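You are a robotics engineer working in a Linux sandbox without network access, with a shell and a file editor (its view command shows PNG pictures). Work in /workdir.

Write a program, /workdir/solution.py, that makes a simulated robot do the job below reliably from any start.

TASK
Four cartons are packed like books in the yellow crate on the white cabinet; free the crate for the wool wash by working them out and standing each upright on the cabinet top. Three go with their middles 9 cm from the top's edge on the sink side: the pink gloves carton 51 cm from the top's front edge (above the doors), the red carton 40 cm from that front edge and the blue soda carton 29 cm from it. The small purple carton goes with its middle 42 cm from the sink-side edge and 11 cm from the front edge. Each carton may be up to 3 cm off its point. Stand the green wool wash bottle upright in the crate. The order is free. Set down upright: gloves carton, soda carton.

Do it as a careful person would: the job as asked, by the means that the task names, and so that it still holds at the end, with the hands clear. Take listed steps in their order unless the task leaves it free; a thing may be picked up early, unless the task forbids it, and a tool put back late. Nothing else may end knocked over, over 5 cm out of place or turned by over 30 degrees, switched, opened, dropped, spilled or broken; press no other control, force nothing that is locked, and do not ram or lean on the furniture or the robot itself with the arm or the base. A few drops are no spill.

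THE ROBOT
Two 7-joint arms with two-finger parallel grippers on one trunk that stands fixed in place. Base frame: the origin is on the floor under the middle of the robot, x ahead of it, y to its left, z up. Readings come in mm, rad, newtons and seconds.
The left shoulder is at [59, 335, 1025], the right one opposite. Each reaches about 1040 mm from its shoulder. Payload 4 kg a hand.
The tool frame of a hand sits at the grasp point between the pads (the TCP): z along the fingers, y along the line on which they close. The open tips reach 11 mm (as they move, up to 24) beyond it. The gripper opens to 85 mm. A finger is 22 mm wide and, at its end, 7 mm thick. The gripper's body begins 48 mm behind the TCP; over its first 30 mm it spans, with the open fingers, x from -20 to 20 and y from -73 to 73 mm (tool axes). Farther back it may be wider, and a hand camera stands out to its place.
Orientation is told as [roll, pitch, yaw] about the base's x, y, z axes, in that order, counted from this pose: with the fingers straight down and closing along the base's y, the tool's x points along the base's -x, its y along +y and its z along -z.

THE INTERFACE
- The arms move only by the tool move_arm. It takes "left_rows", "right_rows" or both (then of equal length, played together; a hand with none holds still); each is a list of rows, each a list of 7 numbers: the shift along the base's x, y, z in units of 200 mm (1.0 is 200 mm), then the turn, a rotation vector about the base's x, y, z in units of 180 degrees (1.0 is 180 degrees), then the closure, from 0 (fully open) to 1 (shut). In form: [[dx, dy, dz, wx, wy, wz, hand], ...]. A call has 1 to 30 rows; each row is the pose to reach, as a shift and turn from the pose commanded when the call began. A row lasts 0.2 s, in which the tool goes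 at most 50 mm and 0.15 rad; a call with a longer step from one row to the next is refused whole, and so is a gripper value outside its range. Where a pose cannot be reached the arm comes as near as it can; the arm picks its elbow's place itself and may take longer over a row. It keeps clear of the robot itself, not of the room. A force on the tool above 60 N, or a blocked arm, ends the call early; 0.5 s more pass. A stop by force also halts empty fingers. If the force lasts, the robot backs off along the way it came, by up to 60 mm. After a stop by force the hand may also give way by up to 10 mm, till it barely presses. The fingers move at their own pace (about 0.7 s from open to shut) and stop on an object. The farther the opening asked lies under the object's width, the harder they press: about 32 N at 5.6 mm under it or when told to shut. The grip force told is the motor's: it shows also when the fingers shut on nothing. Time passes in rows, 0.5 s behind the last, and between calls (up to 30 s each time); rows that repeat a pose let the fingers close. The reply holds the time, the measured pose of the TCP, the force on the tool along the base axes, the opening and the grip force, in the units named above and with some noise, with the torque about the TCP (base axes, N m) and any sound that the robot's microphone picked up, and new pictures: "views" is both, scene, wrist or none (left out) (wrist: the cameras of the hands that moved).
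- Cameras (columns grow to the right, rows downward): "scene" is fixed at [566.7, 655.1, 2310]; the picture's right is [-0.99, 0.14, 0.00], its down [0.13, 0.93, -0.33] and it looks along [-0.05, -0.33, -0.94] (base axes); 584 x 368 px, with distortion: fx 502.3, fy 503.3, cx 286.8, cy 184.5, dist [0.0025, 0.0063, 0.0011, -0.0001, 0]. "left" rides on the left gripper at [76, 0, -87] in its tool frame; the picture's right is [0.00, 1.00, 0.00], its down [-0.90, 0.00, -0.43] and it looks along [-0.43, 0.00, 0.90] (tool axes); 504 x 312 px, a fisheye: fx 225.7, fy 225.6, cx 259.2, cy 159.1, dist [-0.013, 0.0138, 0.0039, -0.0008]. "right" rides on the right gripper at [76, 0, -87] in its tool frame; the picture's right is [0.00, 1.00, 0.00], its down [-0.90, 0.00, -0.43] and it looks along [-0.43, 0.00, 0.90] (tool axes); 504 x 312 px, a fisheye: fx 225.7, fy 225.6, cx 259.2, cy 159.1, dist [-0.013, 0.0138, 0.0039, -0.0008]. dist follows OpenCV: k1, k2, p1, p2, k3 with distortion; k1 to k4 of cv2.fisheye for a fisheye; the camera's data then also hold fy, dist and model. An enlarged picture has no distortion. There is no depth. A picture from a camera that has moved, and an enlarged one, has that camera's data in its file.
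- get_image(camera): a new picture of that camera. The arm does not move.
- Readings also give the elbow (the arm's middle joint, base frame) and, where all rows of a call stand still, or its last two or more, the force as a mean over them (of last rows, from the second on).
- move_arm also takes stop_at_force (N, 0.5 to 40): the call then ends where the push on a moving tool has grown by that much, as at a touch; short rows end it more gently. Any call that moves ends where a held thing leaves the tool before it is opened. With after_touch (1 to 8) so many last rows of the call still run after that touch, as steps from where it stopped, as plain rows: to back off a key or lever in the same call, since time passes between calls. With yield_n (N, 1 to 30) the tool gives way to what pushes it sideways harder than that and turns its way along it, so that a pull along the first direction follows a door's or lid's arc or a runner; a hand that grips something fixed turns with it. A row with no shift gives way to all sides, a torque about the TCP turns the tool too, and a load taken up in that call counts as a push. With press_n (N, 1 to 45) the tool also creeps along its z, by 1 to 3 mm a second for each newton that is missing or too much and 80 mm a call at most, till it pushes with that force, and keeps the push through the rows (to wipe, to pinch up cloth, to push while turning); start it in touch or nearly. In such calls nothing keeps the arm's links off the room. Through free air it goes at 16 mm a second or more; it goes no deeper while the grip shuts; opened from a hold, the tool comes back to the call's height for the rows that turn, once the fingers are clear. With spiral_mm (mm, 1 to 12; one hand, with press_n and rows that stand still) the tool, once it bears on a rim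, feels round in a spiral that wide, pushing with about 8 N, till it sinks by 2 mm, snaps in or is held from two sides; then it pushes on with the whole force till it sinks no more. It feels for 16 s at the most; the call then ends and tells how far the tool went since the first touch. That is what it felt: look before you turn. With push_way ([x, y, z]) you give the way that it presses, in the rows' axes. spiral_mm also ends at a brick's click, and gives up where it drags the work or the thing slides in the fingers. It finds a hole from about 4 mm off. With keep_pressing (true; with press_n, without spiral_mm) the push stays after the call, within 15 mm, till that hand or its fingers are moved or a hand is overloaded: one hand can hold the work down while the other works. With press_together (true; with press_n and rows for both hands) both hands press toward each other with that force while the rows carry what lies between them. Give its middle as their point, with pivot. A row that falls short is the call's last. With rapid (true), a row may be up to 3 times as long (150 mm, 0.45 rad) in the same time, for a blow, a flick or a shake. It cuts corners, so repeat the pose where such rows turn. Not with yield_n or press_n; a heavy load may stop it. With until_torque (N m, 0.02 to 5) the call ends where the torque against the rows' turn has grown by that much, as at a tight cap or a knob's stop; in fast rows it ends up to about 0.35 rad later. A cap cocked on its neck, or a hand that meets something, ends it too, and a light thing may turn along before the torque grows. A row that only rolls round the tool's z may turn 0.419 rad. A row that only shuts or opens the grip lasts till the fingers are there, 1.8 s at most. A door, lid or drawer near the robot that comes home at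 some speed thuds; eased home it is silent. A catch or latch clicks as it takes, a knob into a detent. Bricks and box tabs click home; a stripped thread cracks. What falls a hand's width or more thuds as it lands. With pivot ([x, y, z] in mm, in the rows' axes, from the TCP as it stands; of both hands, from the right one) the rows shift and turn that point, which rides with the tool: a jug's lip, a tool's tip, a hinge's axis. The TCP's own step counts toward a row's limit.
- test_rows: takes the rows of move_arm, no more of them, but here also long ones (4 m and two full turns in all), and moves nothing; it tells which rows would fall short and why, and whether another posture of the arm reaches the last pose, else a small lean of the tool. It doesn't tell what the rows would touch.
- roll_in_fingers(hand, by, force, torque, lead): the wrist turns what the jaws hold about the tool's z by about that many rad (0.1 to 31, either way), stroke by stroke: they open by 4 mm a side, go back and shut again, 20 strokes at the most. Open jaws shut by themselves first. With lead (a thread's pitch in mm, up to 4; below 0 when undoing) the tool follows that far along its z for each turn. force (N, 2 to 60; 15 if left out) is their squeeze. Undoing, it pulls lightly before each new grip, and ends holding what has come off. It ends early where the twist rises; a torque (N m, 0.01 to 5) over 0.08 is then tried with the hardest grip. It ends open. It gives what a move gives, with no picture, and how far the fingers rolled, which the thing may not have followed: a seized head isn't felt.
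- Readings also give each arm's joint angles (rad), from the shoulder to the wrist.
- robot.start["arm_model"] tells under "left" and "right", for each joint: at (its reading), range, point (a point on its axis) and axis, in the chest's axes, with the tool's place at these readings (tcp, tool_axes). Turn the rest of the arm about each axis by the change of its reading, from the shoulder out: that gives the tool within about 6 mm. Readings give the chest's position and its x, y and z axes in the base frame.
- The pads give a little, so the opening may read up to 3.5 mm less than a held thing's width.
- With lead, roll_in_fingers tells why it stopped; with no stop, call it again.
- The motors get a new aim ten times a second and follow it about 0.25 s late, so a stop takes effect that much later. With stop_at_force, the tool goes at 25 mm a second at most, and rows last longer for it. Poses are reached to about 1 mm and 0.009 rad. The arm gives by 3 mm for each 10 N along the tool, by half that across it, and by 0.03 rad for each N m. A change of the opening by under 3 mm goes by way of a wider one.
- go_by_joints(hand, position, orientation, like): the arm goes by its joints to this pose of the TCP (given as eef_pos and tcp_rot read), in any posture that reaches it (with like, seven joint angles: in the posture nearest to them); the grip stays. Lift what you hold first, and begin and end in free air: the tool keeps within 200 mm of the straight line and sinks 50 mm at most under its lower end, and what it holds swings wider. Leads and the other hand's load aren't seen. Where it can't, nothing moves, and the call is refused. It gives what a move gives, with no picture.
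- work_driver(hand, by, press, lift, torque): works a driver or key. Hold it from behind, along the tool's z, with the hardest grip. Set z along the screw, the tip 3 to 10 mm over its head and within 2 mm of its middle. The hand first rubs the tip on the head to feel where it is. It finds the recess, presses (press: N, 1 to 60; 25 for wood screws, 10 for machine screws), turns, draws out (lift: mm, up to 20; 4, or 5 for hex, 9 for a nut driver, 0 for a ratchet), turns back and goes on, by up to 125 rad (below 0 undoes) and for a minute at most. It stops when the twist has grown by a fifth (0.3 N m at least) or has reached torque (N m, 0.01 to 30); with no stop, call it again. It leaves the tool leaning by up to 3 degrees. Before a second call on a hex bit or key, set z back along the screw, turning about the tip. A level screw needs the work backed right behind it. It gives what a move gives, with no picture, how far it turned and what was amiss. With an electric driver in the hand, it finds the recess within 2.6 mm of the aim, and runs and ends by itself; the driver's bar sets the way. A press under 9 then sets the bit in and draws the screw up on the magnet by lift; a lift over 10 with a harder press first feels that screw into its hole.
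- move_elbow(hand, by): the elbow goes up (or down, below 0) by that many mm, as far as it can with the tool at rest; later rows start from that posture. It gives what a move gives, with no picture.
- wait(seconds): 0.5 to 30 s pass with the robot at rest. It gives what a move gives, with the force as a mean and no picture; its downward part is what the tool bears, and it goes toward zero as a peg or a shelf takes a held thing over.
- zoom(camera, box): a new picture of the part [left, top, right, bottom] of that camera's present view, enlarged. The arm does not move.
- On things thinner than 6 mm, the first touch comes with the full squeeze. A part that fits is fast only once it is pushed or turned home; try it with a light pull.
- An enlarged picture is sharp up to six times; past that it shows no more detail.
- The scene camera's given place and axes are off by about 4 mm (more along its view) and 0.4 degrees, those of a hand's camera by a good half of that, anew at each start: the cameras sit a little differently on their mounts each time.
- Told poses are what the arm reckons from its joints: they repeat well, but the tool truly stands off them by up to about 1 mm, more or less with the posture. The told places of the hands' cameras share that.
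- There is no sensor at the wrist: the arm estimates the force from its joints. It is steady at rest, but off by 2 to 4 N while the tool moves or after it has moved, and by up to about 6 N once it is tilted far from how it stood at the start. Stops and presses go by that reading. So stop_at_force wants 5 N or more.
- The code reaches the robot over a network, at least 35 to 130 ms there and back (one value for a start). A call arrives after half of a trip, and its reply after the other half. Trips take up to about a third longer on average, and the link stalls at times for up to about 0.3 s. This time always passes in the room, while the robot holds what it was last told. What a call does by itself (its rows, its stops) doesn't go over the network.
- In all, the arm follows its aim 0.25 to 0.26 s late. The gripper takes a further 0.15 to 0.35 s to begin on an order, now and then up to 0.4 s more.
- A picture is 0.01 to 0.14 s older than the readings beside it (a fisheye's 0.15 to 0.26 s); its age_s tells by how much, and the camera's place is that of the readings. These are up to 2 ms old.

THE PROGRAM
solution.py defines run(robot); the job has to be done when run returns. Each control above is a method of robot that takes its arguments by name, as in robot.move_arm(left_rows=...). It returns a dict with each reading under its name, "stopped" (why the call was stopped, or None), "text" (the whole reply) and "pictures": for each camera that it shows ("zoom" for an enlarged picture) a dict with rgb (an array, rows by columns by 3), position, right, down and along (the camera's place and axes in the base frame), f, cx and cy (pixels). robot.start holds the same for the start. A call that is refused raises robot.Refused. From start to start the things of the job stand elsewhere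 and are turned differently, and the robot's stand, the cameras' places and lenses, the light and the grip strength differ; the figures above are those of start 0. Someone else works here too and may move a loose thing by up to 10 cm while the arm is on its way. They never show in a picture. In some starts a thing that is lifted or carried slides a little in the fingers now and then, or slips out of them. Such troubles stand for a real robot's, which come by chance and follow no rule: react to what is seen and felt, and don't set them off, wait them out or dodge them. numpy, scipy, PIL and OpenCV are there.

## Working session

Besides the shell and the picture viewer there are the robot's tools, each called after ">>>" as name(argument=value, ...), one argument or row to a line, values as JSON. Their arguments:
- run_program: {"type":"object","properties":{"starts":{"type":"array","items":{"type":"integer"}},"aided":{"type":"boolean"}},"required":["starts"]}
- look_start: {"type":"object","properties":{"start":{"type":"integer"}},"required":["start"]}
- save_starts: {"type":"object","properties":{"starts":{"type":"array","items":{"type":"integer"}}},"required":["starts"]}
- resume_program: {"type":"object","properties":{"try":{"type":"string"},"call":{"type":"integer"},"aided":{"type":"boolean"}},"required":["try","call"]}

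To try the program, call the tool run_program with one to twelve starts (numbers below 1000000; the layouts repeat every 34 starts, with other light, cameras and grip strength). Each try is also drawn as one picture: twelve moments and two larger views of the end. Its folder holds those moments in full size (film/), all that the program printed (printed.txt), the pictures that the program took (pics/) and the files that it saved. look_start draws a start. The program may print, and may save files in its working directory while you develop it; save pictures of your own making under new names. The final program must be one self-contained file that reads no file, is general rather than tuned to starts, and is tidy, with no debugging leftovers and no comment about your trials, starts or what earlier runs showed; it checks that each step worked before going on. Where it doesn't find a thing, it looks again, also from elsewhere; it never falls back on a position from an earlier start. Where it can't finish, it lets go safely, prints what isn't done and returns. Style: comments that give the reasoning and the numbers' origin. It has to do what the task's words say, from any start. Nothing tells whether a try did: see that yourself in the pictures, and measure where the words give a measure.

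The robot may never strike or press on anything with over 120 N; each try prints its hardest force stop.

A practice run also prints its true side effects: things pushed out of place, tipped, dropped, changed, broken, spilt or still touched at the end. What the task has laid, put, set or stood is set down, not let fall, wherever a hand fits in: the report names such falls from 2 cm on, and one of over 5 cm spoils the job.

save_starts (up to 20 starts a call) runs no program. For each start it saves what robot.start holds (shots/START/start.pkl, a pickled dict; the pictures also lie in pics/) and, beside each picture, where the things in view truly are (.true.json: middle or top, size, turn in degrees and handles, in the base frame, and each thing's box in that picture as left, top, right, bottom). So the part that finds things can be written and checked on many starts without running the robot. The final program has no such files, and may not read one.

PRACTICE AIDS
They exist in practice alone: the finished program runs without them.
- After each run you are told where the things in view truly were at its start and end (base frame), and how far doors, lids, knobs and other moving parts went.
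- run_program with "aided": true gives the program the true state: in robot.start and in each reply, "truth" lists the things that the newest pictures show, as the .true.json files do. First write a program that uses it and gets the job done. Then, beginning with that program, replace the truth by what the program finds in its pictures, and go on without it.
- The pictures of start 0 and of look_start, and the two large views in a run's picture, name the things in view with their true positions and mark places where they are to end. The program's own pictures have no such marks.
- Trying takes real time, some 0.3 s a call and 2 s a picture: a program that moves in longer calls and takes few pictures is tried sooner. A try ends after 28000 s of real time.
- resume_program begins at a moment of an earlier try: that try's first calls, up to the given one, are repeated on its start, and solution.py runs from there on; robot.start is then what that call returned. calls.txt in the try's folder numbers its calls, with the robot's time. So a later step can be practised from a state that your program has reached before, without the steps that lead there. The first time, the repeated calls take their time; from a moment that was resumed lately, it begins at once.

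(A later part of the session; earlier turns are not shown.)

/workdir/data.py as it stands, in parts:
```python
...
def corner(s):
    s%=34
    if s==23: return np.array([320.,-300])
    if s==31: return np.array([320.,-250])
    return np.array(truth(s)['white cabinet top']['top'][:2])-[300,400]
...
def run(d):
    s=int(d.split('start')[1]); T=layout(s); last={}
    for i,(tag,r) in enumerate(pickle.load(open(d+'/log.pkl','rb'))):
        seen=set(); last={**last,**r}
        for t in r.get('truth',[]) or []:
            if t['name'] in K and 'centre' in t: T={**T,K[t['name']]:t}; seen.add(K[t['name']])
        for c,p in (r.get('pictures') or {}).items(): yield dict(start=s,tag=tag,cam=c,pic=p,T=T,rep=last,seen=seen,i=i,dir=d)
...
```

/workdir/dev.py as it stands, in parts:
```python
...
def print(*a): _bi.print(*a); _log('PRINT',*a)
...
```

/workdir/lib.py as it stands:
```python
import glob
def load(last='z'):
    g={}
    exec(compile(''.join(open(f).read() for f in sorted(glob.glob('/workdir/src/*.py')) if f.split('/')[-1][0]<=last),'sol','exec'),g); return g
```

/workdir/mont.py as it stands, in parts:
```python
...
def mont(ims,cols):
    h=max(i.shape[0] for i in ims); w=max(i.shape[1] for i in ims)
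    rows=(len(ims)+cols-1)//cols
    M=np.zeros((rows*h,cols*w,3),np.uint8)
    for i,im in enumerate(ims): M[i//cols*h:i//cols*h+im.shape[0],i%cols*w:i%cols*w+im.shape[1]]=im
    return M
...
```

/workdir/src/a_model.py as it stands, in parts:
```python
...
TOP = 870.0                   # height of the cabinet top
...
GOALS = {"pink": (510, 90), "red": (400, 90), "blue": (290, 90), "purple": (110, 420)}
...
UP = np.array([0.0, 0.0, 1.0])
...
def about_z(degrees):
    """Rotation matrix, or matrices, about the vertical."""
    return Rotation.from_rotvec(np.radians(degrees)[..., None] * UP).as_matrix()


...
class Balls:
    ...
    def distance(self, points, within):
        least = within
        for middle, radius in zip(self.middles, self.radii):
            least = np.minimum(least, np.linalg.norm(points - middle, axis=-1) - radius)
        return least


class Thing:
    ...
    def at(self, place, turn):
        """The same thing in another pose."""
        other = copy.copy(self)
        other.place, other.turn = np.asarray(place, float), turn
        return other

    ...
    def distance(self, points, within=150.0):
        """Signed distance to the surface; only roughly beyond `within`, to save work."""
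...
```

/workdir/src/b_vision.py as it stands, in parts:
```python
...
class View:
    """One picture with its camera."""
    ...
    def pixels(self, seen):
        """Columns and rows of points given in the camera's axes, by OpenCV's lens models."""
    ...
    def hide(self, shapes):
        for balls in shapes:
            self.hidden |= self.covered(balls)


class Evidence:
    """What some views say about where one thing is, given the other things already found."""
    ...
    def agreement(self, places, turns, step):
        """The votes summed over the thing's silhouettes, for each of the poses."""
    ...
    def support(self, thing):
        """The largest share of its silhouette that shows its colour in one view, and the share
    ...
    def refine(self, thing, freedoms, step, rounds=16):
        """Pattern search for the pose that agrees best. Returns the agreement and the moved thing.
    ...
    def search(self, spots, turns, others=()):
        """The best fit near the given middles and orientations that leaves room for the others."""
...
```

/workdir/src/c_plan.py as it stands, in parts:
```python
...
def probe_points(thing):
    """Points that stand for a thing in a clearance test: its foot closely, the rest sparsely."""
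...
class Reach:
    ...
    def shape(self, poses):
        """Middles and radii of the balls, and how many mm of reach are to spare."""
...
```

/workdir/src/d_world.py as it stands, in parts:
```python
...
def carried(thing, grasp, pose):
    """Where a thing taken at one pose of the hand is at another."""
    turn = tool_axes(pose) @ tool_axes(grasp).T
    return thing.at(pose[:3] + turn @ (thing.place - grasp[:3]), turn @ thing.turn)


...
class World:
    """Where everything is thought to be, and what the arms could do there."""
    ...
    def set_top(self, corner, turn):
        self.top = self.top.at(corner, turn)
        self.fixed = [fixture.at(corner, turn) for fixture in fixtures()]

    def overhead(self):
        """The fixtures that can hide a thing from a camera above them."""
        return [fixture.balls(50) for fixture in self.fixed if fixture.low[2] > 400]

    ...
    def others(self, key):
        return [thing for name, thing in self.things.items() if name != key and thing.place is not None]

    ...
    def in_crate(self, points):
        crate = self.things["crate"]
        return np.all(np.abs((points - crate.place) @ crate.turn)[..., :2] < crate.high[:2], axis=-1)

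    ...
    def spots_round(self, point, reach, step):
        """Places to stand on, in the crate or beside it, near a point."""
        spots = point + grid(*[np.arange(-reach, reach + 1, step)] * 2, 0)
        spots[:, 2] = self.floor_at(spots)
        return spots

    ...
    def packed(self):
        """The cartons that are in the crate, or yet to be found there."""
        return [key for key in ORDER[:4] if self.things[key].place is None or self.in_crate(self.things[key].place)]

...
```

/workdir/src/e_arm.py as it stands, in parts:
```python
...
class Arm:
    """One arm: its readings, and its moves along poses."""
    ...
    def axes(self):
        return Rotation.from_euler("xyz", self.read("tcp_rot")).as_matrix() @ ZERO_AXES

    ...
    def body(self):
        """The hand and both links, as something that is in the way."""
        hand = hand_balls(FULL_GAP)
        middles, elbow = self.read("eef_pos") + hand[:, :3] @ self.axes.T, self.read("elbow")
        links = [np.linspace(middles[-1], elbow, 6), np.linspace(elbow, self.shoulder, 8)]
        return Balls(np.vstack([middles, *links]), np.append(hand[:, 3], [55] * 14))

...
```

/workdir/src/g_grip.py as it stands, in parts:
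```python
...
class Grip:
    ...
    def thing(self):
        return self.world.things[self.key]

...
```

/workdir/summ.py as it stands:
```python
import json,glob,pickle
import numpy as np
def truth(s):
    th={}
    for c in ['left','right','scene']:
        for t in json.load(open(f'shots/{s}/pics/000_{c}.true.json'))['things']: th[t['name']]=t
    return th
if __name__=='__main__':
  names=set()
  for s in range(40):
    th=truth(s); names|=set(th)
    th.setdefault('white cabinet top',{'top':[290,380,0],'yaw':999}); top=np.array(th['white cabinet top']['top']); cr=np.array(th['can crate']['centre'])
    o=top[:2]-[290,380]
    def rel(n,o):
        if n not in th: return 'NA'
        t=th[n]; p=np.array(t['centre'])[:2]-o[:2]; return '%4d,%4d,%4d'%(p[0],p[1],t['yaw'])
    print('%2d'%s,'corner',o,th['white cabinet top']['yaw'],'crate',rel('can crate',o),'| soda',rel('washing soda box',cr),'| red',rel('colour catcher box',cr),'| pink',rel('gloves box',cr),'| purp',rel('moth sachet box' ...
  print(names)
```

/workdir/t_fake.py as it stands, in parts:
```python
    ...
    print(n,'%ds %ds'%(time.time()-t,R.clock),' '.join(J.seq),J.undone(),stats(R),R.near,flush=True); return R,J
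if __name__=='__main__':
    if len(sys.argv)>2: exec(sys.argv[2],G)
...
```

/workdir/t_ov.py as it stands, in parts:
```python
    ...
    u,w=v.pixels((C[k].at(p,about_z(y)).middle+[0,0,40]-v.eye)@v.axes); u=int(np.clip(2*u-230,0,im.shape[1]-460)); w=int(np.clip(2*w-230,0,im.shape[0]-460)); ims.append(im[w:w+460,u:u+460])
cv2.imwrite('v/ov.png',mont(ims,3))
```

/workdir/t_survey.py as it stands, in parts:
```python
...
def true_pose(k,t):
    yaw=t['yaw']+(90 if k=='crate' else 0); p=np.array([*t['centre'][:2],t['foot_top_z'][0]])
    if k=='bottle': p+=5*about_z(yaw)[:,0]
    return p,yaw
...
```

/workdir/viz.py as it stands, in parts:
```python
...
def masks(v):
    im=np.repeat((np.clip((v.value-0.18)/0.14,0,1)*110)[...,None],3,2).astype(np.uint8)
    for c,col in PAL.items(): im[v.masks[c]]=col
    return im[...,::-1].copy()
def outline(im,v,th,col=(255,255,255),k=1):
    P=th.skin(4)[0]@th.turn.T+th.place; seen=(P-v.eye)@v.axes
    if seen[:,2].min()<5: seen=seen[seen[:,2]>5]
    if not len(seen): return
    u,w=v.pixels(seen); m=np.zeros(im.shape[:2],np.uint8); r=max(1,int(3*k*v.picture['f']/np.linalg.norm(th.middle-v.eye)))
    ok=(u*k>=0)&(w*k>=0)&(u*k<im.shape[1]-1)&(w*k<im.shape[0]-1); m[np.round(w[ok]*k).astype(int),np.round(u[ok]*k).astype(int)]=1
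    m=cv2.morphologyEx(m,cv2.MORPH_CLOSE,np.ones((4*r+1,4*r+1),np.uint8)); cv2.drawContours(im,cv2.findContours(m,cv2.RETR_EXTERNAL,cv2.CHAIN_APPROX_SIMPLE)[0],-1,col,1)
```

```bash
cd /workdir && cat > t_groups.py <<'E'
import lib,sys,itertools as it; globals().update(lib.load('f'))
from data import *; from t_survey import true_pose
class FakeRobot:
    def __init__(s,st): s.start=st
def groups(pat,word):
    """consecutive pictures -> (start,tag,world with truth,views)"""
    for d in sorted(glob.glob('runs/'+pat)):
        if not glob.glob(d+'/log.pkl'): continue
        X=list(run(d)); s=X[0]['start']; st=pickle.load(open(f'shots/{s%34}/start.pkl','rb')); G=[]
        for x in X:
            if G and x['i']==G[-1][-1]['i']+1: G[-1].append(x)
            else: G.append([x])
        for g in G:
            if not word(g): continue
            x=g[-1]; rd={**st,**x['rep']}; arms=[Arm(FakeRobot(st),rd,a) for a in('left','right')]
            W=World({a.side:a.shoulder for a in arms}); W.set_top(np.append(corner(s),TOP),np.eye(3))
            for k in W.things:
                p,y=true_pose(k,x['T'][k]); W.things[k]=W.things[k].at(p,about_z(y))
            V=[]
            for y in g:
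                v=View(y['pic']); v.hide([a.body() for a in arms if a.side!=y['cam']]+W.overhead()); v.cam=y['cam']; V.append(v)
            yield dict(s=s,tag=x['tag'],W=W,V=V,T=x['T'],i=x['i'],arms=arms,d=d)
if __name__=='__main__':
    from viz import outline,masks; from mont import mont
    ims=[]
    for g in groups('011*',lambda g:any(x['cam']=='scene' for x in g) and g[0]['tag']):
        W=g['W']; out=[]
        for k,th in W.things.items():
            if k in W.packed() or th.place[2]>880: continue
            per=[Evidence(th,[v],W.others(k)).support(th) for v in g['V']]; a=Evidence(th,g['V'],W.others(k)).support(th)
            if a[1]>0.2:
                out.append('%s %.2f/%.2f ['%(k,*a)+' '.join('%s %.2f/%.2f'%(v.cam[0],*p) for v,p in zip(g['V'],per))+']')
                v=g['V'][int(np.argmax([p[1]*(p[1]>0) for p in per]))]; im=cv2.resize(v.picture['rgb'][...,::-1],None,fx=2,fy=2); im[cv2.resize(v.hidden.astype(np.uint8),None,fx=2,fy=2)>0]//=2; outline(im,v,th,(255,0,255),2)
                u,w=v.pixels((th.middle-v.eye)@v.axes); u=int(np.clip(2*u-100,0,im.shape[1]-200)); w=int(np.clip(2*w-100,0,im.shape[0]-200)); im=im[w:w+200,u:u+200].copy(); cv2.putText(im,'%d %s %s'%(g['s'],k,v.cam),(2,14),0,0.5,(0,0,255),1); ims.append(im)
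        if out: print(g['s'],g['i'],g['tag'],' | '.join(out))
    cv2.imwrite('v/ov.png',mont(ims[:40],8))
E
OMP_NUM_THREADS=1 python3 t_groups.py | cut -c1-220
```

```text
10 23 pink/approach crate 0.32/0.20 [r 0.11/0.25 l 0.31/0.13 s 0.32/0.19]
10 70 blue crate 0.44/0.31 [r 0.25/0.38 l 0.44/0.10 s 0.44/0.15]
10 98 red bottle 0.49/0.22 [r 0.49/0.24 l 0.46/0.02 s 0.34/0.20]
10 157 bottle/approach red 0.33/0.32 [r 0.18/0.20 l 0.33/0.53 s 0.26/0.14]
10 177 bottle/approach red 0.32/0.34 [r 0.23/0.24 l 0.32/0.53 s 0.20/0.14]
10 188 bottle red 0.52/0.20 [r 0.52/0.05 l 0.34/0.52 s 0.27/0.13]
10 200 stand_back red 0.60/0.27 [l 0.32/0.54 r 0.60/0.03 s 0.26/0.14]
11 23 pink/approach bottle 0.75/0.37 [r 0.13/0.45 l 0.01/0.36 s 0.75/0.16]
11 35 pink ammonia 0.68/0.22 [r 0.03/0.55 l 0.68/0.02 s 0.58/0.08] | bottle 0.75/0.20 [r 0.58/0.20 l 0.01/0.36 s 0.75/0.16]
11 66 blue crate 0.45/0.34 [r 0.32/0.41 l 0.42/0.06 s 0.45/0.12]
11 79 red/approach bottle 0.75/0.33 [r 0.04/0.43 l 0.01/0.40 s 0.75/0.16]
11 91 red ammonia 0.70/0.22 [r 0.14/0.37 l 0.70/0.02 s 0.59/0.08] | bottle 0.75/0.27 [r 0.14/0.28 l 0.01/0.38 s 0.75/0.16]
11 104 purple/approach red 0.67/0.33 [r 0.00/0.00 l 0.33/0.49 s 0.67/0.11]
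11 115 purple red 0.66/0.34 [r 0.02/0.49 l 0.02/0.03 s 0.66/0.12]
11 128 bottle/approach red 0.31/0.38 [r 0.00/0.00 l 0.31/0.47 s 0.22/0.23]
11 139 bottle red 0.66/0.27 [r 0.28/0.16 l 0.32/0.47 s 0.66/0.12]
11 153 stand_back red 0.66/0.27 [l 0.31/0.53 r 0.54/0.08 s 0.66/0.12]
16 93 red ammonia 0.60/0.22 [r 0.26/0.28 l 0.59/0.05 s 0.60/0.15]
16 106 purple/approach red 0.80/0.32 [r 0.00/0.00 l 0.11/0.65 s 0.80/0.05]
16 113 purple/approach red 0.79/0.27 [r 0.00/0.00 l 0.12/0.58 s 0.79/0.04]
16 137 bottle/approach red 0.17/0.35 [r 0.00/0.00 l 0.12/0.56 s 0.17/0.31]
16 149 bottle red 0.56/0.31 [r 0.25/0.23 l 0.12/0.63 s 0.56/0.06]
16 161 stand_back red 0.57/0.30 [l 0.12/0.59 r 0.52/0.21 s 0.57/0.10]
21 35 pink ammonia 0.55/0.27 [r 0.03/0.55 l 0.55/0.09 s 0.45/0.22]
21 91 red ammonia 0.62/0.24 [r 0.12/0.35 l 0.62/0.08 s 0.46/0.22]
21 104 purple/approach red 0.59/0.35 [r 0.00/0.00 l 0.34/0.53 s 0.59/0.09]
21 115 purple red 0.61/0.35 [r 0.02/0.40 l 0.19/0.45 s 0.61/0.07]
21 153 stand_back red 0.59/0.29 [l 0.32/0.52 r 0.59/0.18 s 0.59/0.09]
32 23 pink/approach ammonia 0.12/0.24 [l 0.06/0.28 r 0.12/0.19 s 0.01/0.06]
32 35 pink bottle 0.30/0.33 [l 0.30/0.36 r 0.26/0.07 s 0.08/0.17]
32 49 blue/approach ammonia 0.11/0.24 [l 0.07/0.23 r 0.11/0.26 s 0.01/0.30] | jug 0.37/0.20 [l 0.01/0.27 r 0.37/0.16 s 0.13/0.13]
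32 69 blue bottle 0.22/0.40 [l 0.22/0.45 r 0.08/0.01 s 0.13/0.00]
32 82 red/approach ammonia 0.10/0.24 [l 0.05/0.25 r 0.10/0.16 s 0.02/0.25]
32 106 red/approach ammonia 0.10/0.23 [l 0.06/0.26 r 0.10/0.18 s 0.02/0.07]
32 131 purple/approach ammonia 0.10/0.22 [l 0.04/0.23 r 0.10/0.28 s 0.06/0.09] | red 0.37/0.29 [l 0.00/0.00 r 0.37/0.38 s 0.09/0.28]
32 142 purple red 0.36/0.30 [l 0.05/0.20 r 0.36/0.39 s 0.17/0.17]
32 155 bottle/approach purple 0.25/0.28 [l 0.00/0.00 r 0.25/0.31 s 0.00/0.34] | red 0.36/0.26 [l 0.00/0.00 r 0.36/0.36 s 0.18/0.15]
32 167 bottle ammonia 0.10/0.29 [l 0.07/0.33 r 0.10/0.22 s 0.01/0.00]
32 179 stand_back red 0.63/0.30 [l 0.63/0.27 r 0.35/0.38 s 0.18/0.17]
7 23 pink/approach ammonia 0.59/0.20 [r 0.06/0.39 l 0.59/0.12 s 0.31/0.06] | bottle 0.25/0.32 [r 0.25/0.34 l 0.00/0.24 s 0.00/0.00]
7 30 pink/approach ammonia 0.59/0.20 [r 0.05/0.38 l 0.59/0.13 s 0.33/0.08] | crate 0.32/0.21 [r 0.13/0.23 l 0.32/0.17 s 0.28/0.16] | bottle 0.24/0.32 [r 0.24/0.34 l 0.01/0.22 s 0.00/0.00]
7 42 pink ammonia 0.51/0.21 [r 0.00/0.45 l 0.51/0.13 s 0.47/0.05]
7 73 blue ammonia 0.53/0.20 [r 0.08/0.25 l 0.53/0.12 s 0.33/0.08]
7 77 blue ammonia 0.52/0.22 [r 0.08/0.28 l 0.52/0.12 s 0.47/0.06]
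```

View /workdir/v/ov.png

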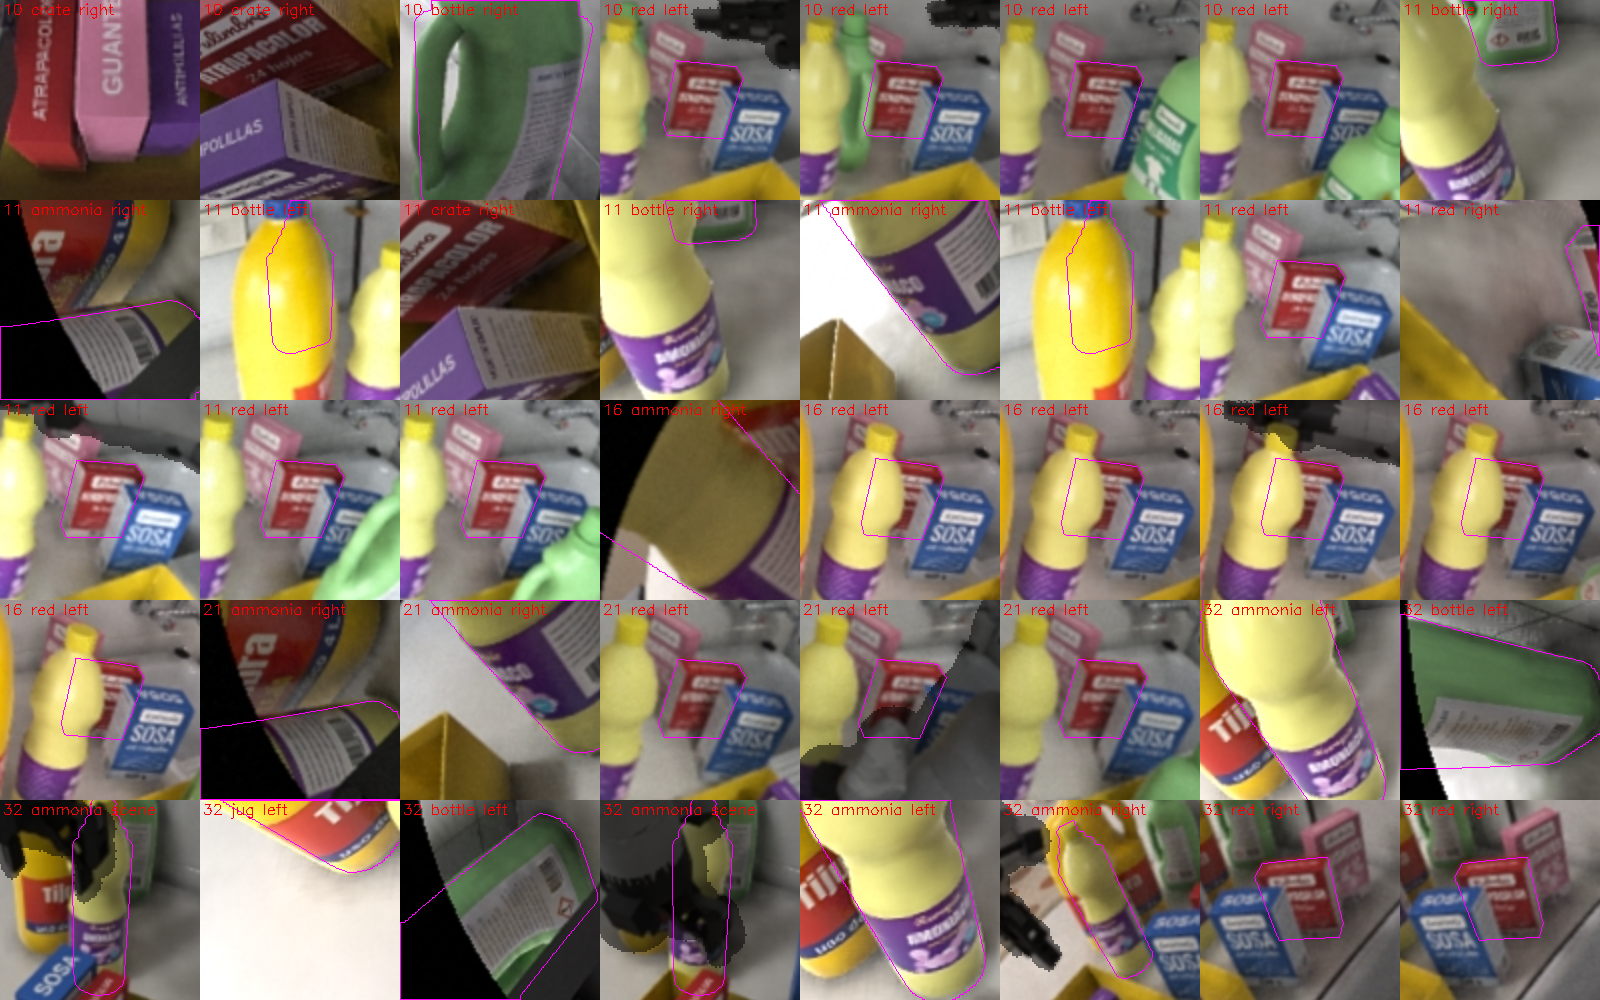

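```bash
cd /workdir && cat > t_flip.py <<'E'
from t_groups import *
import collections
A=collections.defaultdict(list)
for g in groups('011*',lambda g:True):
    W=g['W']
    for k in GOALS:
        th=W.things[k]
        for v in g['V']:
            if v.cam=='scene' or th.place[2]>880: continue
            for e in(1,-1):
                P=th.place+np.array([[e*th.size[0]/2,y,z] for y in(-8,0,8) for z in np.linspace(0.65,0.9,5)*th.size[2]])@th.turn.T
                d=v.eye-P.mean(0)
                if e*d@th.turn[:,0]<0.4*np.linalg.norm(d): continue
                u,w=v.pixels((P-v.eye)@v.axes); u=u.astype(int); w=w.astype(int)
                if u.min()<0 or w.min()<0 or u.max()>=504 or w.max()>=312 or v.value[w,u].min()<0.15 or v.hidden[w,u].any(): continue
                A[k,e,g['s']].append((v.masks[k][w,u].mean(),(v.saturation[w,u]<0.17).mean()))
for k in sorted(A): print(k,len(A[k]),np.median(A[k],axis=0).round(2))
E
OMP_NUM_THREADS=1 python3 t_flip.py | paste - - - 
```

```text
('blue', -1, 7) 1 [1. 0.]	('blue', -1, 10) 4 [1. 0.]	('blue', -1, 11) 1 [1. 0.]
('blue', -1, 16) 1 [1. 0.]	('blue', -1, 21) 3 [1. 0.]	('blue', -1, 32) 8 [1. 0.]
('blue', 1, 10) 6 [0. 1.]	('blue', 1, 11) 1 [0. 1.]	('blue', 1, 16) 1 [0.   0.73]
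('blue', 1, 21) 5 [0. 1.]	('blue', 1, 32) 8 [0. 1.]	('pink', -1, 7) 12 [0.47 0.  ]
('pink', -1, 10) 27 [0.93 0.  ]	('pink', -1, 11) 16 [0.67 0.  ]	('pink', -1, 16) 14 [0.37 0.  ]
('pink', -1, 21) 16 [1. 0.]	('pink', -1, 32) 16 [0.8 0. ]	('purple', -1, 7) 1 [1. 0.]
('purple', -1, 10) 4 [1. 0.]	('purple', -1, 11) 1 [1. 0.]	('purple', -1, 16) 4 [0.67 0.07]
('purple', -1, 21) 3 [0.87 0.  ]	('purple', 1, 7) 4 [0.  0.2]	('purple', 1, 10) 5 [0.   0.33]
('purple', 1, 11) 5 [0.  0.2]	('purple', 1, 16) 5 [0. 1.]	('purple', 1, 21) 6 [0.   0.13]
('red', -1, 10) 4 [1. 0.]	('red', -1, 11) 1 [1. 0.]	('red', -1, 16) 2 [1. 0.]
('red', -1, 21) 3 [1. 0.]	('red', -1, 32) 2 [1. 0.]	('red', 1, 7) 4 [0. 0.]
('red', 1, 11) 3 [0. 0.]	('red', 1, 16) 3 [0. 0.]	('red', 1, 21) 6 [0. 1.]
```

```bash
cd /workdir && cat > t_notice.py <<'E'
from t_groups import *
import time
rng=np.random.default_rng(int(sys.argv[1]))
def tally(E,th):
    yes=no=tot=0;most=0
    for v in E.views:
        votes,ang=E.votes(v,th.place[None],th.turn[None],5); y=(ang*(votes>0.5)).sum(); yes+=y; no+=(ang*(votes<-0.7)).sum(); tot+=ang.sum(); most=max(most,y/(ang.sum()+1e-9))
    return yes,no,tot,most
R=[]
for g in groups(sys.argv[2],lambda g:any(x['cam']=='scene' for x in g) and g[0]['tag']):
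    W=g['W']; true=dict(W.things)
    for k,th in true.items():
        W.things[k]=th.at(th.place+[*rng.normal(0,2.5,2),0],about_z(th.yaw+rng.normal(0,12 if k in('bottle','jug') else 2)))
    for k,th in dict(W.things).items():
        if k in W.packed() or true[k].place[2]>880 or g['tag']==k: continue
        for moved in(0,1):
            if moved and rng.random()<0.6: continue
            d=rng.uniform(20,100)*moved; a=rng.uniform(0,360); old=th.at(th.place+d*about_z(a)[:,0],th.turn)
            if moved and k!='crate' and min(o.distance(probe_points(old)+[0,0,10]).min() for n,o in W.things.items() if n!=k and not(n=='crate' and W.in_crate(th.place)))<0: continue
            E=Evidence(old,g['V'],W.others(k)); sup=E.support(old); rec=dict(s=g['s'],i=g['i'],tag=g['tag'],k=k,d=d,old=tally(E,old),den=sup[1])
            if sup[1]>0.15:
                turns=about_z(old.yaw+np.arange(0.0,360 if th.carton else 180,30))
                sc,fit=E.search(W.spots_round(old.place,120,20)+th.high[2]/2*UP,turns,W.others(k))
                rec.update(new=tally(E,fit),sup=E.support(fit),err=np.linalg.norm((fit.place-true[k].place)[:2]),shift=np.linalg.norm((fit.place-old.place)[:2]),sc=sc,sc0=E.agreement(old.place[None],old.turn[None],6)[0])
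            R.append(rec)
pickle.dump(R,open('v/notice%s.pkl'%sys.argv[1],'wb')); print(len(R))
E
export OMP_NUM_THREADS=1; time (python3 t_notice.py 1 '011_start[1]*' & python3 t_notice.py 2 '011_start[237]*'; wait)
```

```text
254
282
real	0m27.232s
user	0m52.417s
sys	0m0.371s
```

```bash
cd /workdir && cat > t_notice2.py <<'E'
import pickle,numpy as np
R=sum((pickle.load(open(f'v/notice{i}.pkl','rb')) for i in(1,2)),[])
def show(r): 
    print('%2d %3d %-16s %-7s d%3d den %.2f'%(r['s'],r['i'],r['tag'],r['k'],r['d'],r['den']),'' if 'new' not in r else 'gain %.2f sup %.2f/%.2f err %d shift %d'%(r['new'][0]/(r['old'][0]+1e-9),*r['sup'],r['err'],r['shift']))
N=[r for r in R if r['d']==0]; print('still',len(N),'searched',sum('new' in r for r in N))
for r in sorted([r for r in N if 'new' in r and r['shift']>12],key=lambda r:-r['new'][0]/(r['old'][0]+1e-9))[:14]: show(r)
M=[r for r in R if r['d']>0]; print('moved',len(M))
for G,D in((1.1,.2),(1.2,.2),(1.3,.2),(1.2,.25),(1.3,.25),(1.5,.25)):
  for S in (0.2,0.35):
    acc=lambda r:'new' in r and r['den']>D and r['new'][0]>G*r['old'][0] and r['sup'][0]>S and r['sup'][1]<0.35 and r['shift']>15
    print(G,D,S,'false',sum(map(acc,N)),'found',sum(acc(r) and r['err']<15 for r in M),'wrong',sum(acc(r) and r['err']>=15 for r in M),'worse',sum(acc(r) and r['err']>=r['d'] for r in M),'missed>40',sum(not acc(r) and r['d']>40 for r in M))
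acc=lambda r:'new' in r and r['den']>.2 and r['new'][0]>1.2*r['old'][0] and r['sup'][0]>.2 and r['sup'][1]<0.35 and r['shift']>15
for r in M:
    if (not acc(r) and r['d']>45) or (acc(r) and r['err']>15): show(r)
E
python3 t_notice2.py
```

```text
still 416 searched 121
11  35 pink             bottle  d  0 den 0.33 gain 1.24 sup 0.68/0.13 err 8 shift 13
32 179 stand_back       red     d  0 den 0.28 gain 1.06 sup 0.70/0.24 err 15 shift 13
11 139 bottle           pink    d  0 den 0.15 gain 1.06 sup 0.80/0.14 err 18 shift 20
21 140 bottle           purple  d  0 den 0.23 gain 1.05 sup 0.65/0.04 err 5 shift 13
16 113 purple/approach  blue    d  0 den 0.20 gain 1.04 sup 0.87/0.05 err 11 shift 15
 7  30 pink/approach    ammonia d  0 den 0.31 gain 1.03 sup 0.58/0.17 err 5 shift 12
11 104 purple/approach  pink    d  0 den 0.20 gain 1.03 sup 0.82/0.16 err 15 shift 16
10 200 stand_back       pink    d  0 den 0.24 gain 1.02 sup 0.68/0.16 err 14 shift 13
32  35 pink             bottle  d  0 den 0.33 gain 1.02 sup 0.36/0.22 err 17 shift 18
10 157 bottle/approach  red     d  0 den 0.32 gain 1.01 sup 0.35/0.26 err 12 shift 13
10  98 red              jug     d  0 den 0.15 gain 1.00 sup 0.74/0.14 err 11 shift 12
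 7 132 purple           blue    d  0 den 0.21 gain 0.98 sup 0.47/0.04 err 29 shift 31
16 161 stand_back       red     d  0 den 0.32 gain 0.97 sup 0.70/0.23 err 21 shift 24
32 131 purple/approach  ammonia d  0 den 0.24 gain 0.97 sup 0.09/0.11 err 11 shift 12
moved 120
1.1 0.2 0.2 false 0 found 77 wrong 11 worse 2 missed>40 16
1.1 0.2 0.35 false 0 found 74 wrong 9 worse 1 missed>40 20
1.2 0.2 0.2 false 0 found 68 wrong 10 worse 2 missed>40 20
1.2 0.2 0.35 false 0 found 66 wrong 8 worse 1 missed>40 24
1.3 0.2 0.2 false 0 found 63 wrong 10 worse 2 missed>40 24
1.3 0.2 0.35 false 0 found 61 wrong 8 worse 1 missed>40 28
1.2 0.25 0.2 false 0 found 60 wrong 10 worse 2 missed>40 25
1.2 0.25 0.35 false 0 found 58 wrong 8 worse 1 missed>40 29
1.3 0.25 0.2 false 0 found 57 wrong 10 worse 2 missed>40 27
1.3 0.25 0.35 false 0 found 55 wrong 8 worse 1 missed>40 31
1.5 0.25 0.2 false 0 found 42 wrong 9 worse 2 missed>40 40
1.5 0.25 0.35 false 0 found 40 wrong 7 worse 1 missed>40 44
10  98 red              bottle  d 72 den 0.41 gain 1.08 sup 0.56/0.08 err 16 shift 70
11  35 pink             jug     d 76 den 0.52 gain 1.19 sup 0.49/0.15 err 4 shift 78
11  91 red              blue    d 94 den 0.64 gain 22.50 sup 0.62/0.06 err 38 shift 122
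11 128 bottle/approach  jug     d 70 den 0.53 gain 1.77 sup 0.34/0.12 err 98 shift 118
11 139 bottle           pink    d 42 den 0.49 gain 2.49 sup 0.80/0.14 err 18 shift 60
16 149 bottle           red     d 98 den 0.38 gain 12.61 sup 0.40/0.12 err 36 shift 119
21  23 pink/approach    crate   d 87 den 0.63 gain 0.00 sup 0.00/0.80 err 362 shift 278
21  66 blue             pink    d 79 den 0.17 gain 1.99 sup 0.91/0.04 err 6 shift 80
21 104 purple/approach  red     d 64 den 0.52 gain 3.70 sup 0.61/0.24 err 33 shift 88
21 115 purple           red     d 69 den 0.51 gain 1.93 sup 0.58/0.31 err 41 shift 100
32  35 pink             crate   d 73 den 0.43 gain 1.09 sup 0.42/0.06 err 13 shift 87
32  49 blue/approach    ammonia d 88 den 0.72 gain 13.22 sup 0.06/0.12 err 33 shift 83
32  49 blue/approach    pink    d 33 den 0.31 gain 1.33 sup 0.82/0.06 err 17 shift 34
32  82 red/approach     bottle  d 45 den 0.06 
32 131 purple/approach  jug     d 52 den 0.29 gain 1.15 sup 0.45/0.06 err 22 shift 35
32 131 purple/approach  red     d 28 den 0.44 gain 1.66 sup 0.46/0.16 err 34 shift 58
32 142 purple           crate   d 83 den 0.34 gain 1.18 sup 0.88/0.04 err 6 shift 90
32 155 bottle/approach  ammonia d 72 den 0.26 gain 7.46 sup 0.09/0.06 err 14 shift 70
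 7  30 pink/approach    jug     d 97 den 0.50 gain 0.99 sup 0.76/0.05 err 2 shift 91
 7  30 pink/approach    bottle  d 92 den 0.34 gain 1.81 sup 0.22/0.05 err 51 shift 46
 7  73 blue             jug     d 76 den 0.34 gain 1.00 sup 0.77/0.03 err 5 shift 80
 7  73 blue             bottle  d 55 den 0.64 gain 133103.52 sup 0.01/0.01 err 55 shift 99
 7  77 blue             jug     d 86 den 0.44 gain 1.13 sup 0.77/0.03 err 4 shift 92
 7  77 blue             bottle  d 96 den 0.48 gain 0.68 sup 0.01/0.01 err 57 shift 50
 7  77 blue             pink    d 21 den 0.38 gain 1.71 sup 0.73/0.10 err 16 shift 40
```

```bash
cd /workdir && cat > t_hand2.py <<'E'
from t_groups import *
def tp(k,t):
    p=np.array(t['centre'],float); yaw=t['yaw']
    if k=='bottle': p+=5*about_z(yaw)[:,0]+[0,0,17.5]
    return p
def fit(arm,thing,v,mode):
    across = arm.axes[:, 1]; along = np.cross(across, UP)
    F=[[0, 0, 4, 0, 0, 0], [*4 * along, 0, 0, 0], [*1.5 * across, 0, 0, 0],[*-0.02 * thing.high[2] * along, *0.04 * across]]
    return Evidence(thing,[v],unhidden=True).refine(thing,[F[i] for i in mode],3,26)[1]
rng=np.random.default_rng(0); ref=None
for g in groups(sys.argv[1],lambda g:g[0]['tag'].split('/')[0] in sys.argv[2].split(',') and g[0]['cam']!='scene' and g[0]['tag'].split('/')[-1] in (g[0]['tag'].split('/')[0],'grasp','lift')):
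    k=g['tag'].split('/')[0]; v=g['V'][0]; arm=[a for a in g['arms'] if a.side==v.cam][0]; t=g['T'][k]; MODES=[(0,1,2,3),(0,1,2),(0,2)]
    if g['tag'].endswith('grasp'):
        th=g['W'].things[k]; th=th.at(th.place+[*rng.normal(0,1.5,2),0],about_z(th.yaw+(rng.normal(0,12) if k=='bottle' else 0))); ref=(th,arm.pose,[fit(arm,th,v,m) for m in MODES],th.middle-tp(k,t)); continue
    out=[]; model=carried(ref[0],ref[1],arm.pose)
    for m,first in zip(MODES,ref[2]):
        ex=carried(first,ref[1],arm.pose); seen=fit(arm,ex,v,m); turn=seen.turn@ex.turn.T; new=model.at(seen.place+turn@(model.place-ex.place),turn@model.turn)
        out.append('%4.1f e%-12s l%2d'%(np.linalg.norm(seen.top-ex.top),(new.middle-tp(k,t)).round().astype(int),new.lean))
    print(g['s'],'%-12s'%g['tag'],'rigid e%-12s tilt %d |'%((model.middle-tp(k,t)).round().astype(int),t['tilt']),' | '.join(out))
E
OMP_NUM_THREADS=1 python3 t_hand2.py '011*' bottle; OMP_NUM_THREADS=1 python3 t_hand2.py '011_start[137][02]*' pink,blue,red,purple
```

```text
(no output)
```

```bash
cd /workdir && python3 - <<'E'
from data import *
X=list(run('runs/011_start10')); print([(x['i'],x['tag'],x['cam'][0]) for x in X if x['tag'].startswith('bottle')])
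E
grep -n "bottle" runs/011_start10/log.txt | grep -v "#" | cut -c1-150 | tail -22
```

```text
[(134, 'bottle/approach', 'l'), (135, 'bottle/approach', 'r'), (136, 'bottle/approach', 's'), (138, 'bottle/approach', 'l'), (141, 'bottle/grasp', 'l'), (143, 'bottle/lift/slide', 'l'), (147, 'bottle/let_go', 'l'), (149, 'bottle/let_go', 'l'), (155, 'bottle/approach', 'r'), (156, 'bottle/approach', 'l'), (157, 'bottle/approach', 's'), (159, 'bottle/approach', 'r'), (162, 'bottle/grasp', 'r'), (164, 'bottle/lift/slide', 'r'), (168, 'bottle/let_go', 'r'), (170, 'bottle/let_go', 'r'), (175, 'bottle/approach', 'r'), (176, 'bottle/approach', 'l'), (177, 'bottle/approach', 's'), (179, 'bottle/approach', 'r'), (182, 'bottle/grasp', 'r'), (184, 'bottle/lift/slide', 'r'), (186, 'bottle/slide', 'r'), (187, 'bottle', 'l'), (188, 'bottle', 's'), (193, 'bottle/let_go', 'r'), (195, 'bottle/let_go', 'r')]
12: 21.8    search find_room True bottle err [-1.6  1.3  0. ] y13 lean 0/0 sup 0.82 den 0.08
111:206.6    locate bottle err [-8.4 -3.8  0. ] y7 lean 0/0 sup 0.83 den 0.02 
113:208.3    locate bottle err [-8.  -3.3  0. ] y7 lean 0/0 sup 0.83 den 0.03 
117:220.0    slide 12.8 bottle err [1.2 1.7 8.3] y7 lean 9/0
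118:220.0    STUCK in lift the wool wash bottle has slid in the fingers
123:228.7    locate bottle err [-5.1 -1.1  0. ] y2 lean 0/0 sup 0.83 den 0.06 
124:228.7    STUCK in move the wool wash bottle has slid in the fingers
125:228.7 PRINT Trouble: the wool wash bottle has slid in the fingers.
132:243.8    locate bottle err [2.  2.2 0. ] y10 lean 0/0 sup 0.85 den 0.04 
134:246.5    locate bottle err [-1.2  0.2  0. ] y16 lean 0/0 sup 0.85 den 0.04 
138:257.1    slide 27.6 bottle err [ 1.6  2.3 10.4] y17 lean 12/0
139:257.1    STUCK in lift the wool wash bottle has slid in the fingers
144:265.7    locate bottle err [-2.4 -0.2  0. ] y14 lean 0/0 sup 0.86 den 0.04 
145:265.7    STUCK in move the wool wash bottle has slid in the fingers
146:265.7 PRINT Trouble: the wool wash bottle has slid in the fingers.
152:273.8    locate bottle err [-0.7  0.3  0. ] y13 lean 0/0 sup 0.88 den 0.03 
154:275.9    locate bottle err [-1.4 -0.3  0. ] y14 lean 0/0 sup 0.88 den 0.03 
158:285.0    slide 2.4 bottle err [ 0.5  0.  -0.7] y14 lean 1/1
160:290.2    slide 3.6 bottle err [-0.2  0.6 -2.7] y14 lean 1/1
161:290.2    search bottle/notice_moves True red err [12.3 37.7  0. ] y42 lean 0/0 sup 0.52 den 0.34
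167:301.4    locate bottle err [-1.4 -0.1  0. ] y14 lean 0/0 sup 0.91 den 0.00 
```

```bash
cd /workdir && sed -i "s/(g\[0\]\['tag'\].split('\/')\[0\],'grasp','lift')/('grasp','slide')/" t_hand2.py && OMP_NUM_THREADS=1 python3 t_hand2.py '011*' bottle;  OMP_NUM_THREADS=1 python3 t_hand2.py '009*' bottle; OMP_NUM_THREADS=1 python3 t_hand2.py '011_start[13][02]*' pink,blue,red,purple
```

```text
10 bottle/lift/slide rigid e[-1  0  0]   tilt 0 | 17.2 e[11  4 10]   l11 |  8.1 e[ 5  3 -5]   l 0 |  1.1 e[-1  1  0]   l 0
10 bottle/lift/slide rigid e[ 0 -2  0]   tilt 0 |  5.4 e[5 0 5]      l 4 |  2.9 e[ 0 -4  1]   l 0 |  2.3 e[ 1 -4  0]   l 0
10 bottle/lift/slide rigid e[3 1 1]      tilt 1 | 12.6 e[9 5 8]      l 7 |  2.3 e[1 0 2]      l 0 |  1.9 e[ 4 -1  0]   l 0
10 bottle       rigid e[1 1 1]      tilt 0 | 11.7 e[7 6 5]      l 7 |  2.6 e[ 2  2 -1]   l 0 |  0.5 e[1 1 1]      l 0
11 bottle/lift/slide rigid e[-8 -5  0]   tilt 4 |  2.1 e[-10  -6   0] l 0 |  1.4 e[-10  -6  -1] l 0 |  1.3 e[-8 -6 -2]   l 0
11 bottle       rigid e[-10  -1  -1] tilt 4 |  1.5 e[-14   0  -1] l 0 |  3.0 e[-12   1  -1] l 0 |  1.0 e[-10   0  -2] l 0
11 bottle/set_down/slide rigid e[-10   0  -1] tilt 4 |  3.5 e[-12   1   1] l 0 |  2.6 e[-12   1   0] l 0 |  0.5 e[-10   0  -1] l 0
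16 bottle/lift/slide rigid e[-5  0  0]   tilt 1 |  2.1 e[-8 -3  0]   l 2 |  0.9 e[-6 -1  0]   l 0 |  0.1 e[-5  0  0]   l 0
16 bottle       rigid e[-6 -3 -1]   tilt 1 |  3.0 e[ 2 28  0]   l13 |  9.9 e[-5  7 -4]   l 0 |  0.8 e[-7 -3  0]   l 0
21 bottle/lift/slide rigid e[-2 -1  0]   tilt 0 | 12.4 e[12 -2  3]   l 9 |  3.3 e[-2 -1 -3]   l 0 |  3.7 e[-2 -1 -4]   l 0
21 bottle       rigid e[-2  1  0]   tilt 1 | 13.7 e[ 8 -5  2]   l 9 |  3.0 e[-3  0 -3]   l 0 |  4.2 e[-3  0 -5]   l 0
32 bottle/lift/slide rigid e[0 3 0]      tilt 1 |  2.2 e[0 3 2]      l 0 |  0.5 e[0 2 0]      l 0 |  3.6 e[0 4 3]      l 0
32 bottle       rigid e[ 1  1 -1]   tilt 0 |  3.6 e[ 2  0 -4]   l 0 |  1.2 e[2 2 0]      l 0 |  2.8 e[1 0 2]      l 0
10 pink/lift/slide rigid e[ 1 -1  0]   tilt 0 |  0.8 e[ 3 -1 -1]   l 1 |  0.4 e[ 1 -1  0]   l 0 |  0.2 e[ 1 -1  0]   l 0
10 pink         rigid e[ 1  0 -1]   tilt 1 |  3.3 e[5 1 0]      l 4 |  0.6 e[ 2  0 -1]   l 0 |  1.3 e[1 0 0]      l 0
10 blue/lift/slide rigid e[2 3 1]      tilt 1 |  0.3 e[2 3 1]      l 0 |  2.7 e[0 3 3]      l 0 |  0.3 e[2 3 1]      l 0
10 blue         rigid e[1 2 1]      tilt 1 |  0.8 e[1 3 1]      l 0 |  2.5 e[0 1 3]      l 0 |  0.7 e[1 2 1]      l 0
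10 red/lift/slide rigid e[-1  0  0]   tilt 0 |  0.4 e[0 0 0]      l 0 |  0.3 e[-1  0  0]   l 0 |  0.5 e[-1  0  0]   l 0
10 red          rigid e[0 0 1]      tilt 0 |  1.3 e[1 1 0]      l 0 |  1.5 e[1 1 0]      l 0 |  4.8 e[-1  1  5]   l 0
10 purple/lift/slide rigid e[-4  0  0]   tilt 1 |  0.4 e[-4  0  0]   l 0 |  0.3 e[-4  0  0]   l 0 |  0.3 e[-4  0  0]   l 0
10 purple       rigid e[-4  0  0]   tilt 1 |  1.2 e[-4  1  0]   l 0 |  0.9 e[-4  1  0]   l 0 |  1.1 e[-3  1  1]   l 0
32 pink/lift/slide rigid e[-2 -1  0]   tilt 0 |  3.2 e[ 3 -1 -3]   l 2 |  3.3 e[ 0 -1 -2]   l 0 |  1.4 e[-2 -1 -1]   l 0
32 pink         rigid e[-2 -1  0]   tilt 0 |  3.3 e[ 4 -3 -4]   l 3 |  3.4 e[ 0 -2 -3]   l 0 |  6.1 e[-3 -3  6]   l 0
32 blue/loosen/set_down/slide rigid e[0 0 9]      tilt 0 |  8.8 e[0 0 0]      l 0 |  8.8 e[0 0 0]      l 0 |  9.1 e[ 0  0 -1]   l 0
32 blue/lift/slide rigid e[ 1  1 -1]   tilt 0 |  0.8 e[-2  1 -1]   l 1 | 10.7 e[ -1   4 -11] l 0 |  0.8 e[ 1  1 -1]   l 0
32 blue         rigid e[1 1 1]      tilt 0 |  1.5 e[2 2 0]      l 0 | 10.9 e[ 5  2 -9]   l 0 |  1.4 e[2 1 0]      l 0
32 red/lift/slide rigid e[-3  3 29]   tilt 0 | 28.3 e[-4  3  1]   l 3 | 29.7 e[0 3 0]      l 0 | 29.6 e[-3  3 -1]   l 0
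32 red/lift/slide rigid e[-1  0  0]   tilt 1 |  0.3 e[0 0 0]      l 1 |  0.6 e[-1  0  0]   l 0 |  0.4 e[-1  0  0]   l 0
32 red          rigid e[ 0  1 -1]   tilt 0 |  1.3 e[1 2 0]      l 0 |  1.1 e[1 2 0]      l 0 |  0.6 e[ 0  2 -1]   l 0
32 purple/lift/slide rigid e[2 0 0]      tilt 0 |  1.5 e[-1  0  2]   l 2 |  0.4 e[2 0 0]      l 0 |  0.2 e[2 0 0]      l 0
32 purple       rigid e[ 0  2 -1]   tilt 0 |  1.7 e[-2  0  1]   l 2 |  0.9 e[0 1 0]      l 0 |  0.3 e[ 1  1 -1]   l 0Traceback (most recent call last):
  File "/workdir/t_hand2.py", line 15, in <module>
    out=[]; model=carried(ref[0],ref[1],arm.pose)
                          ~~~^^^
TypeError: 'NoneType' object is not subscriptable
```

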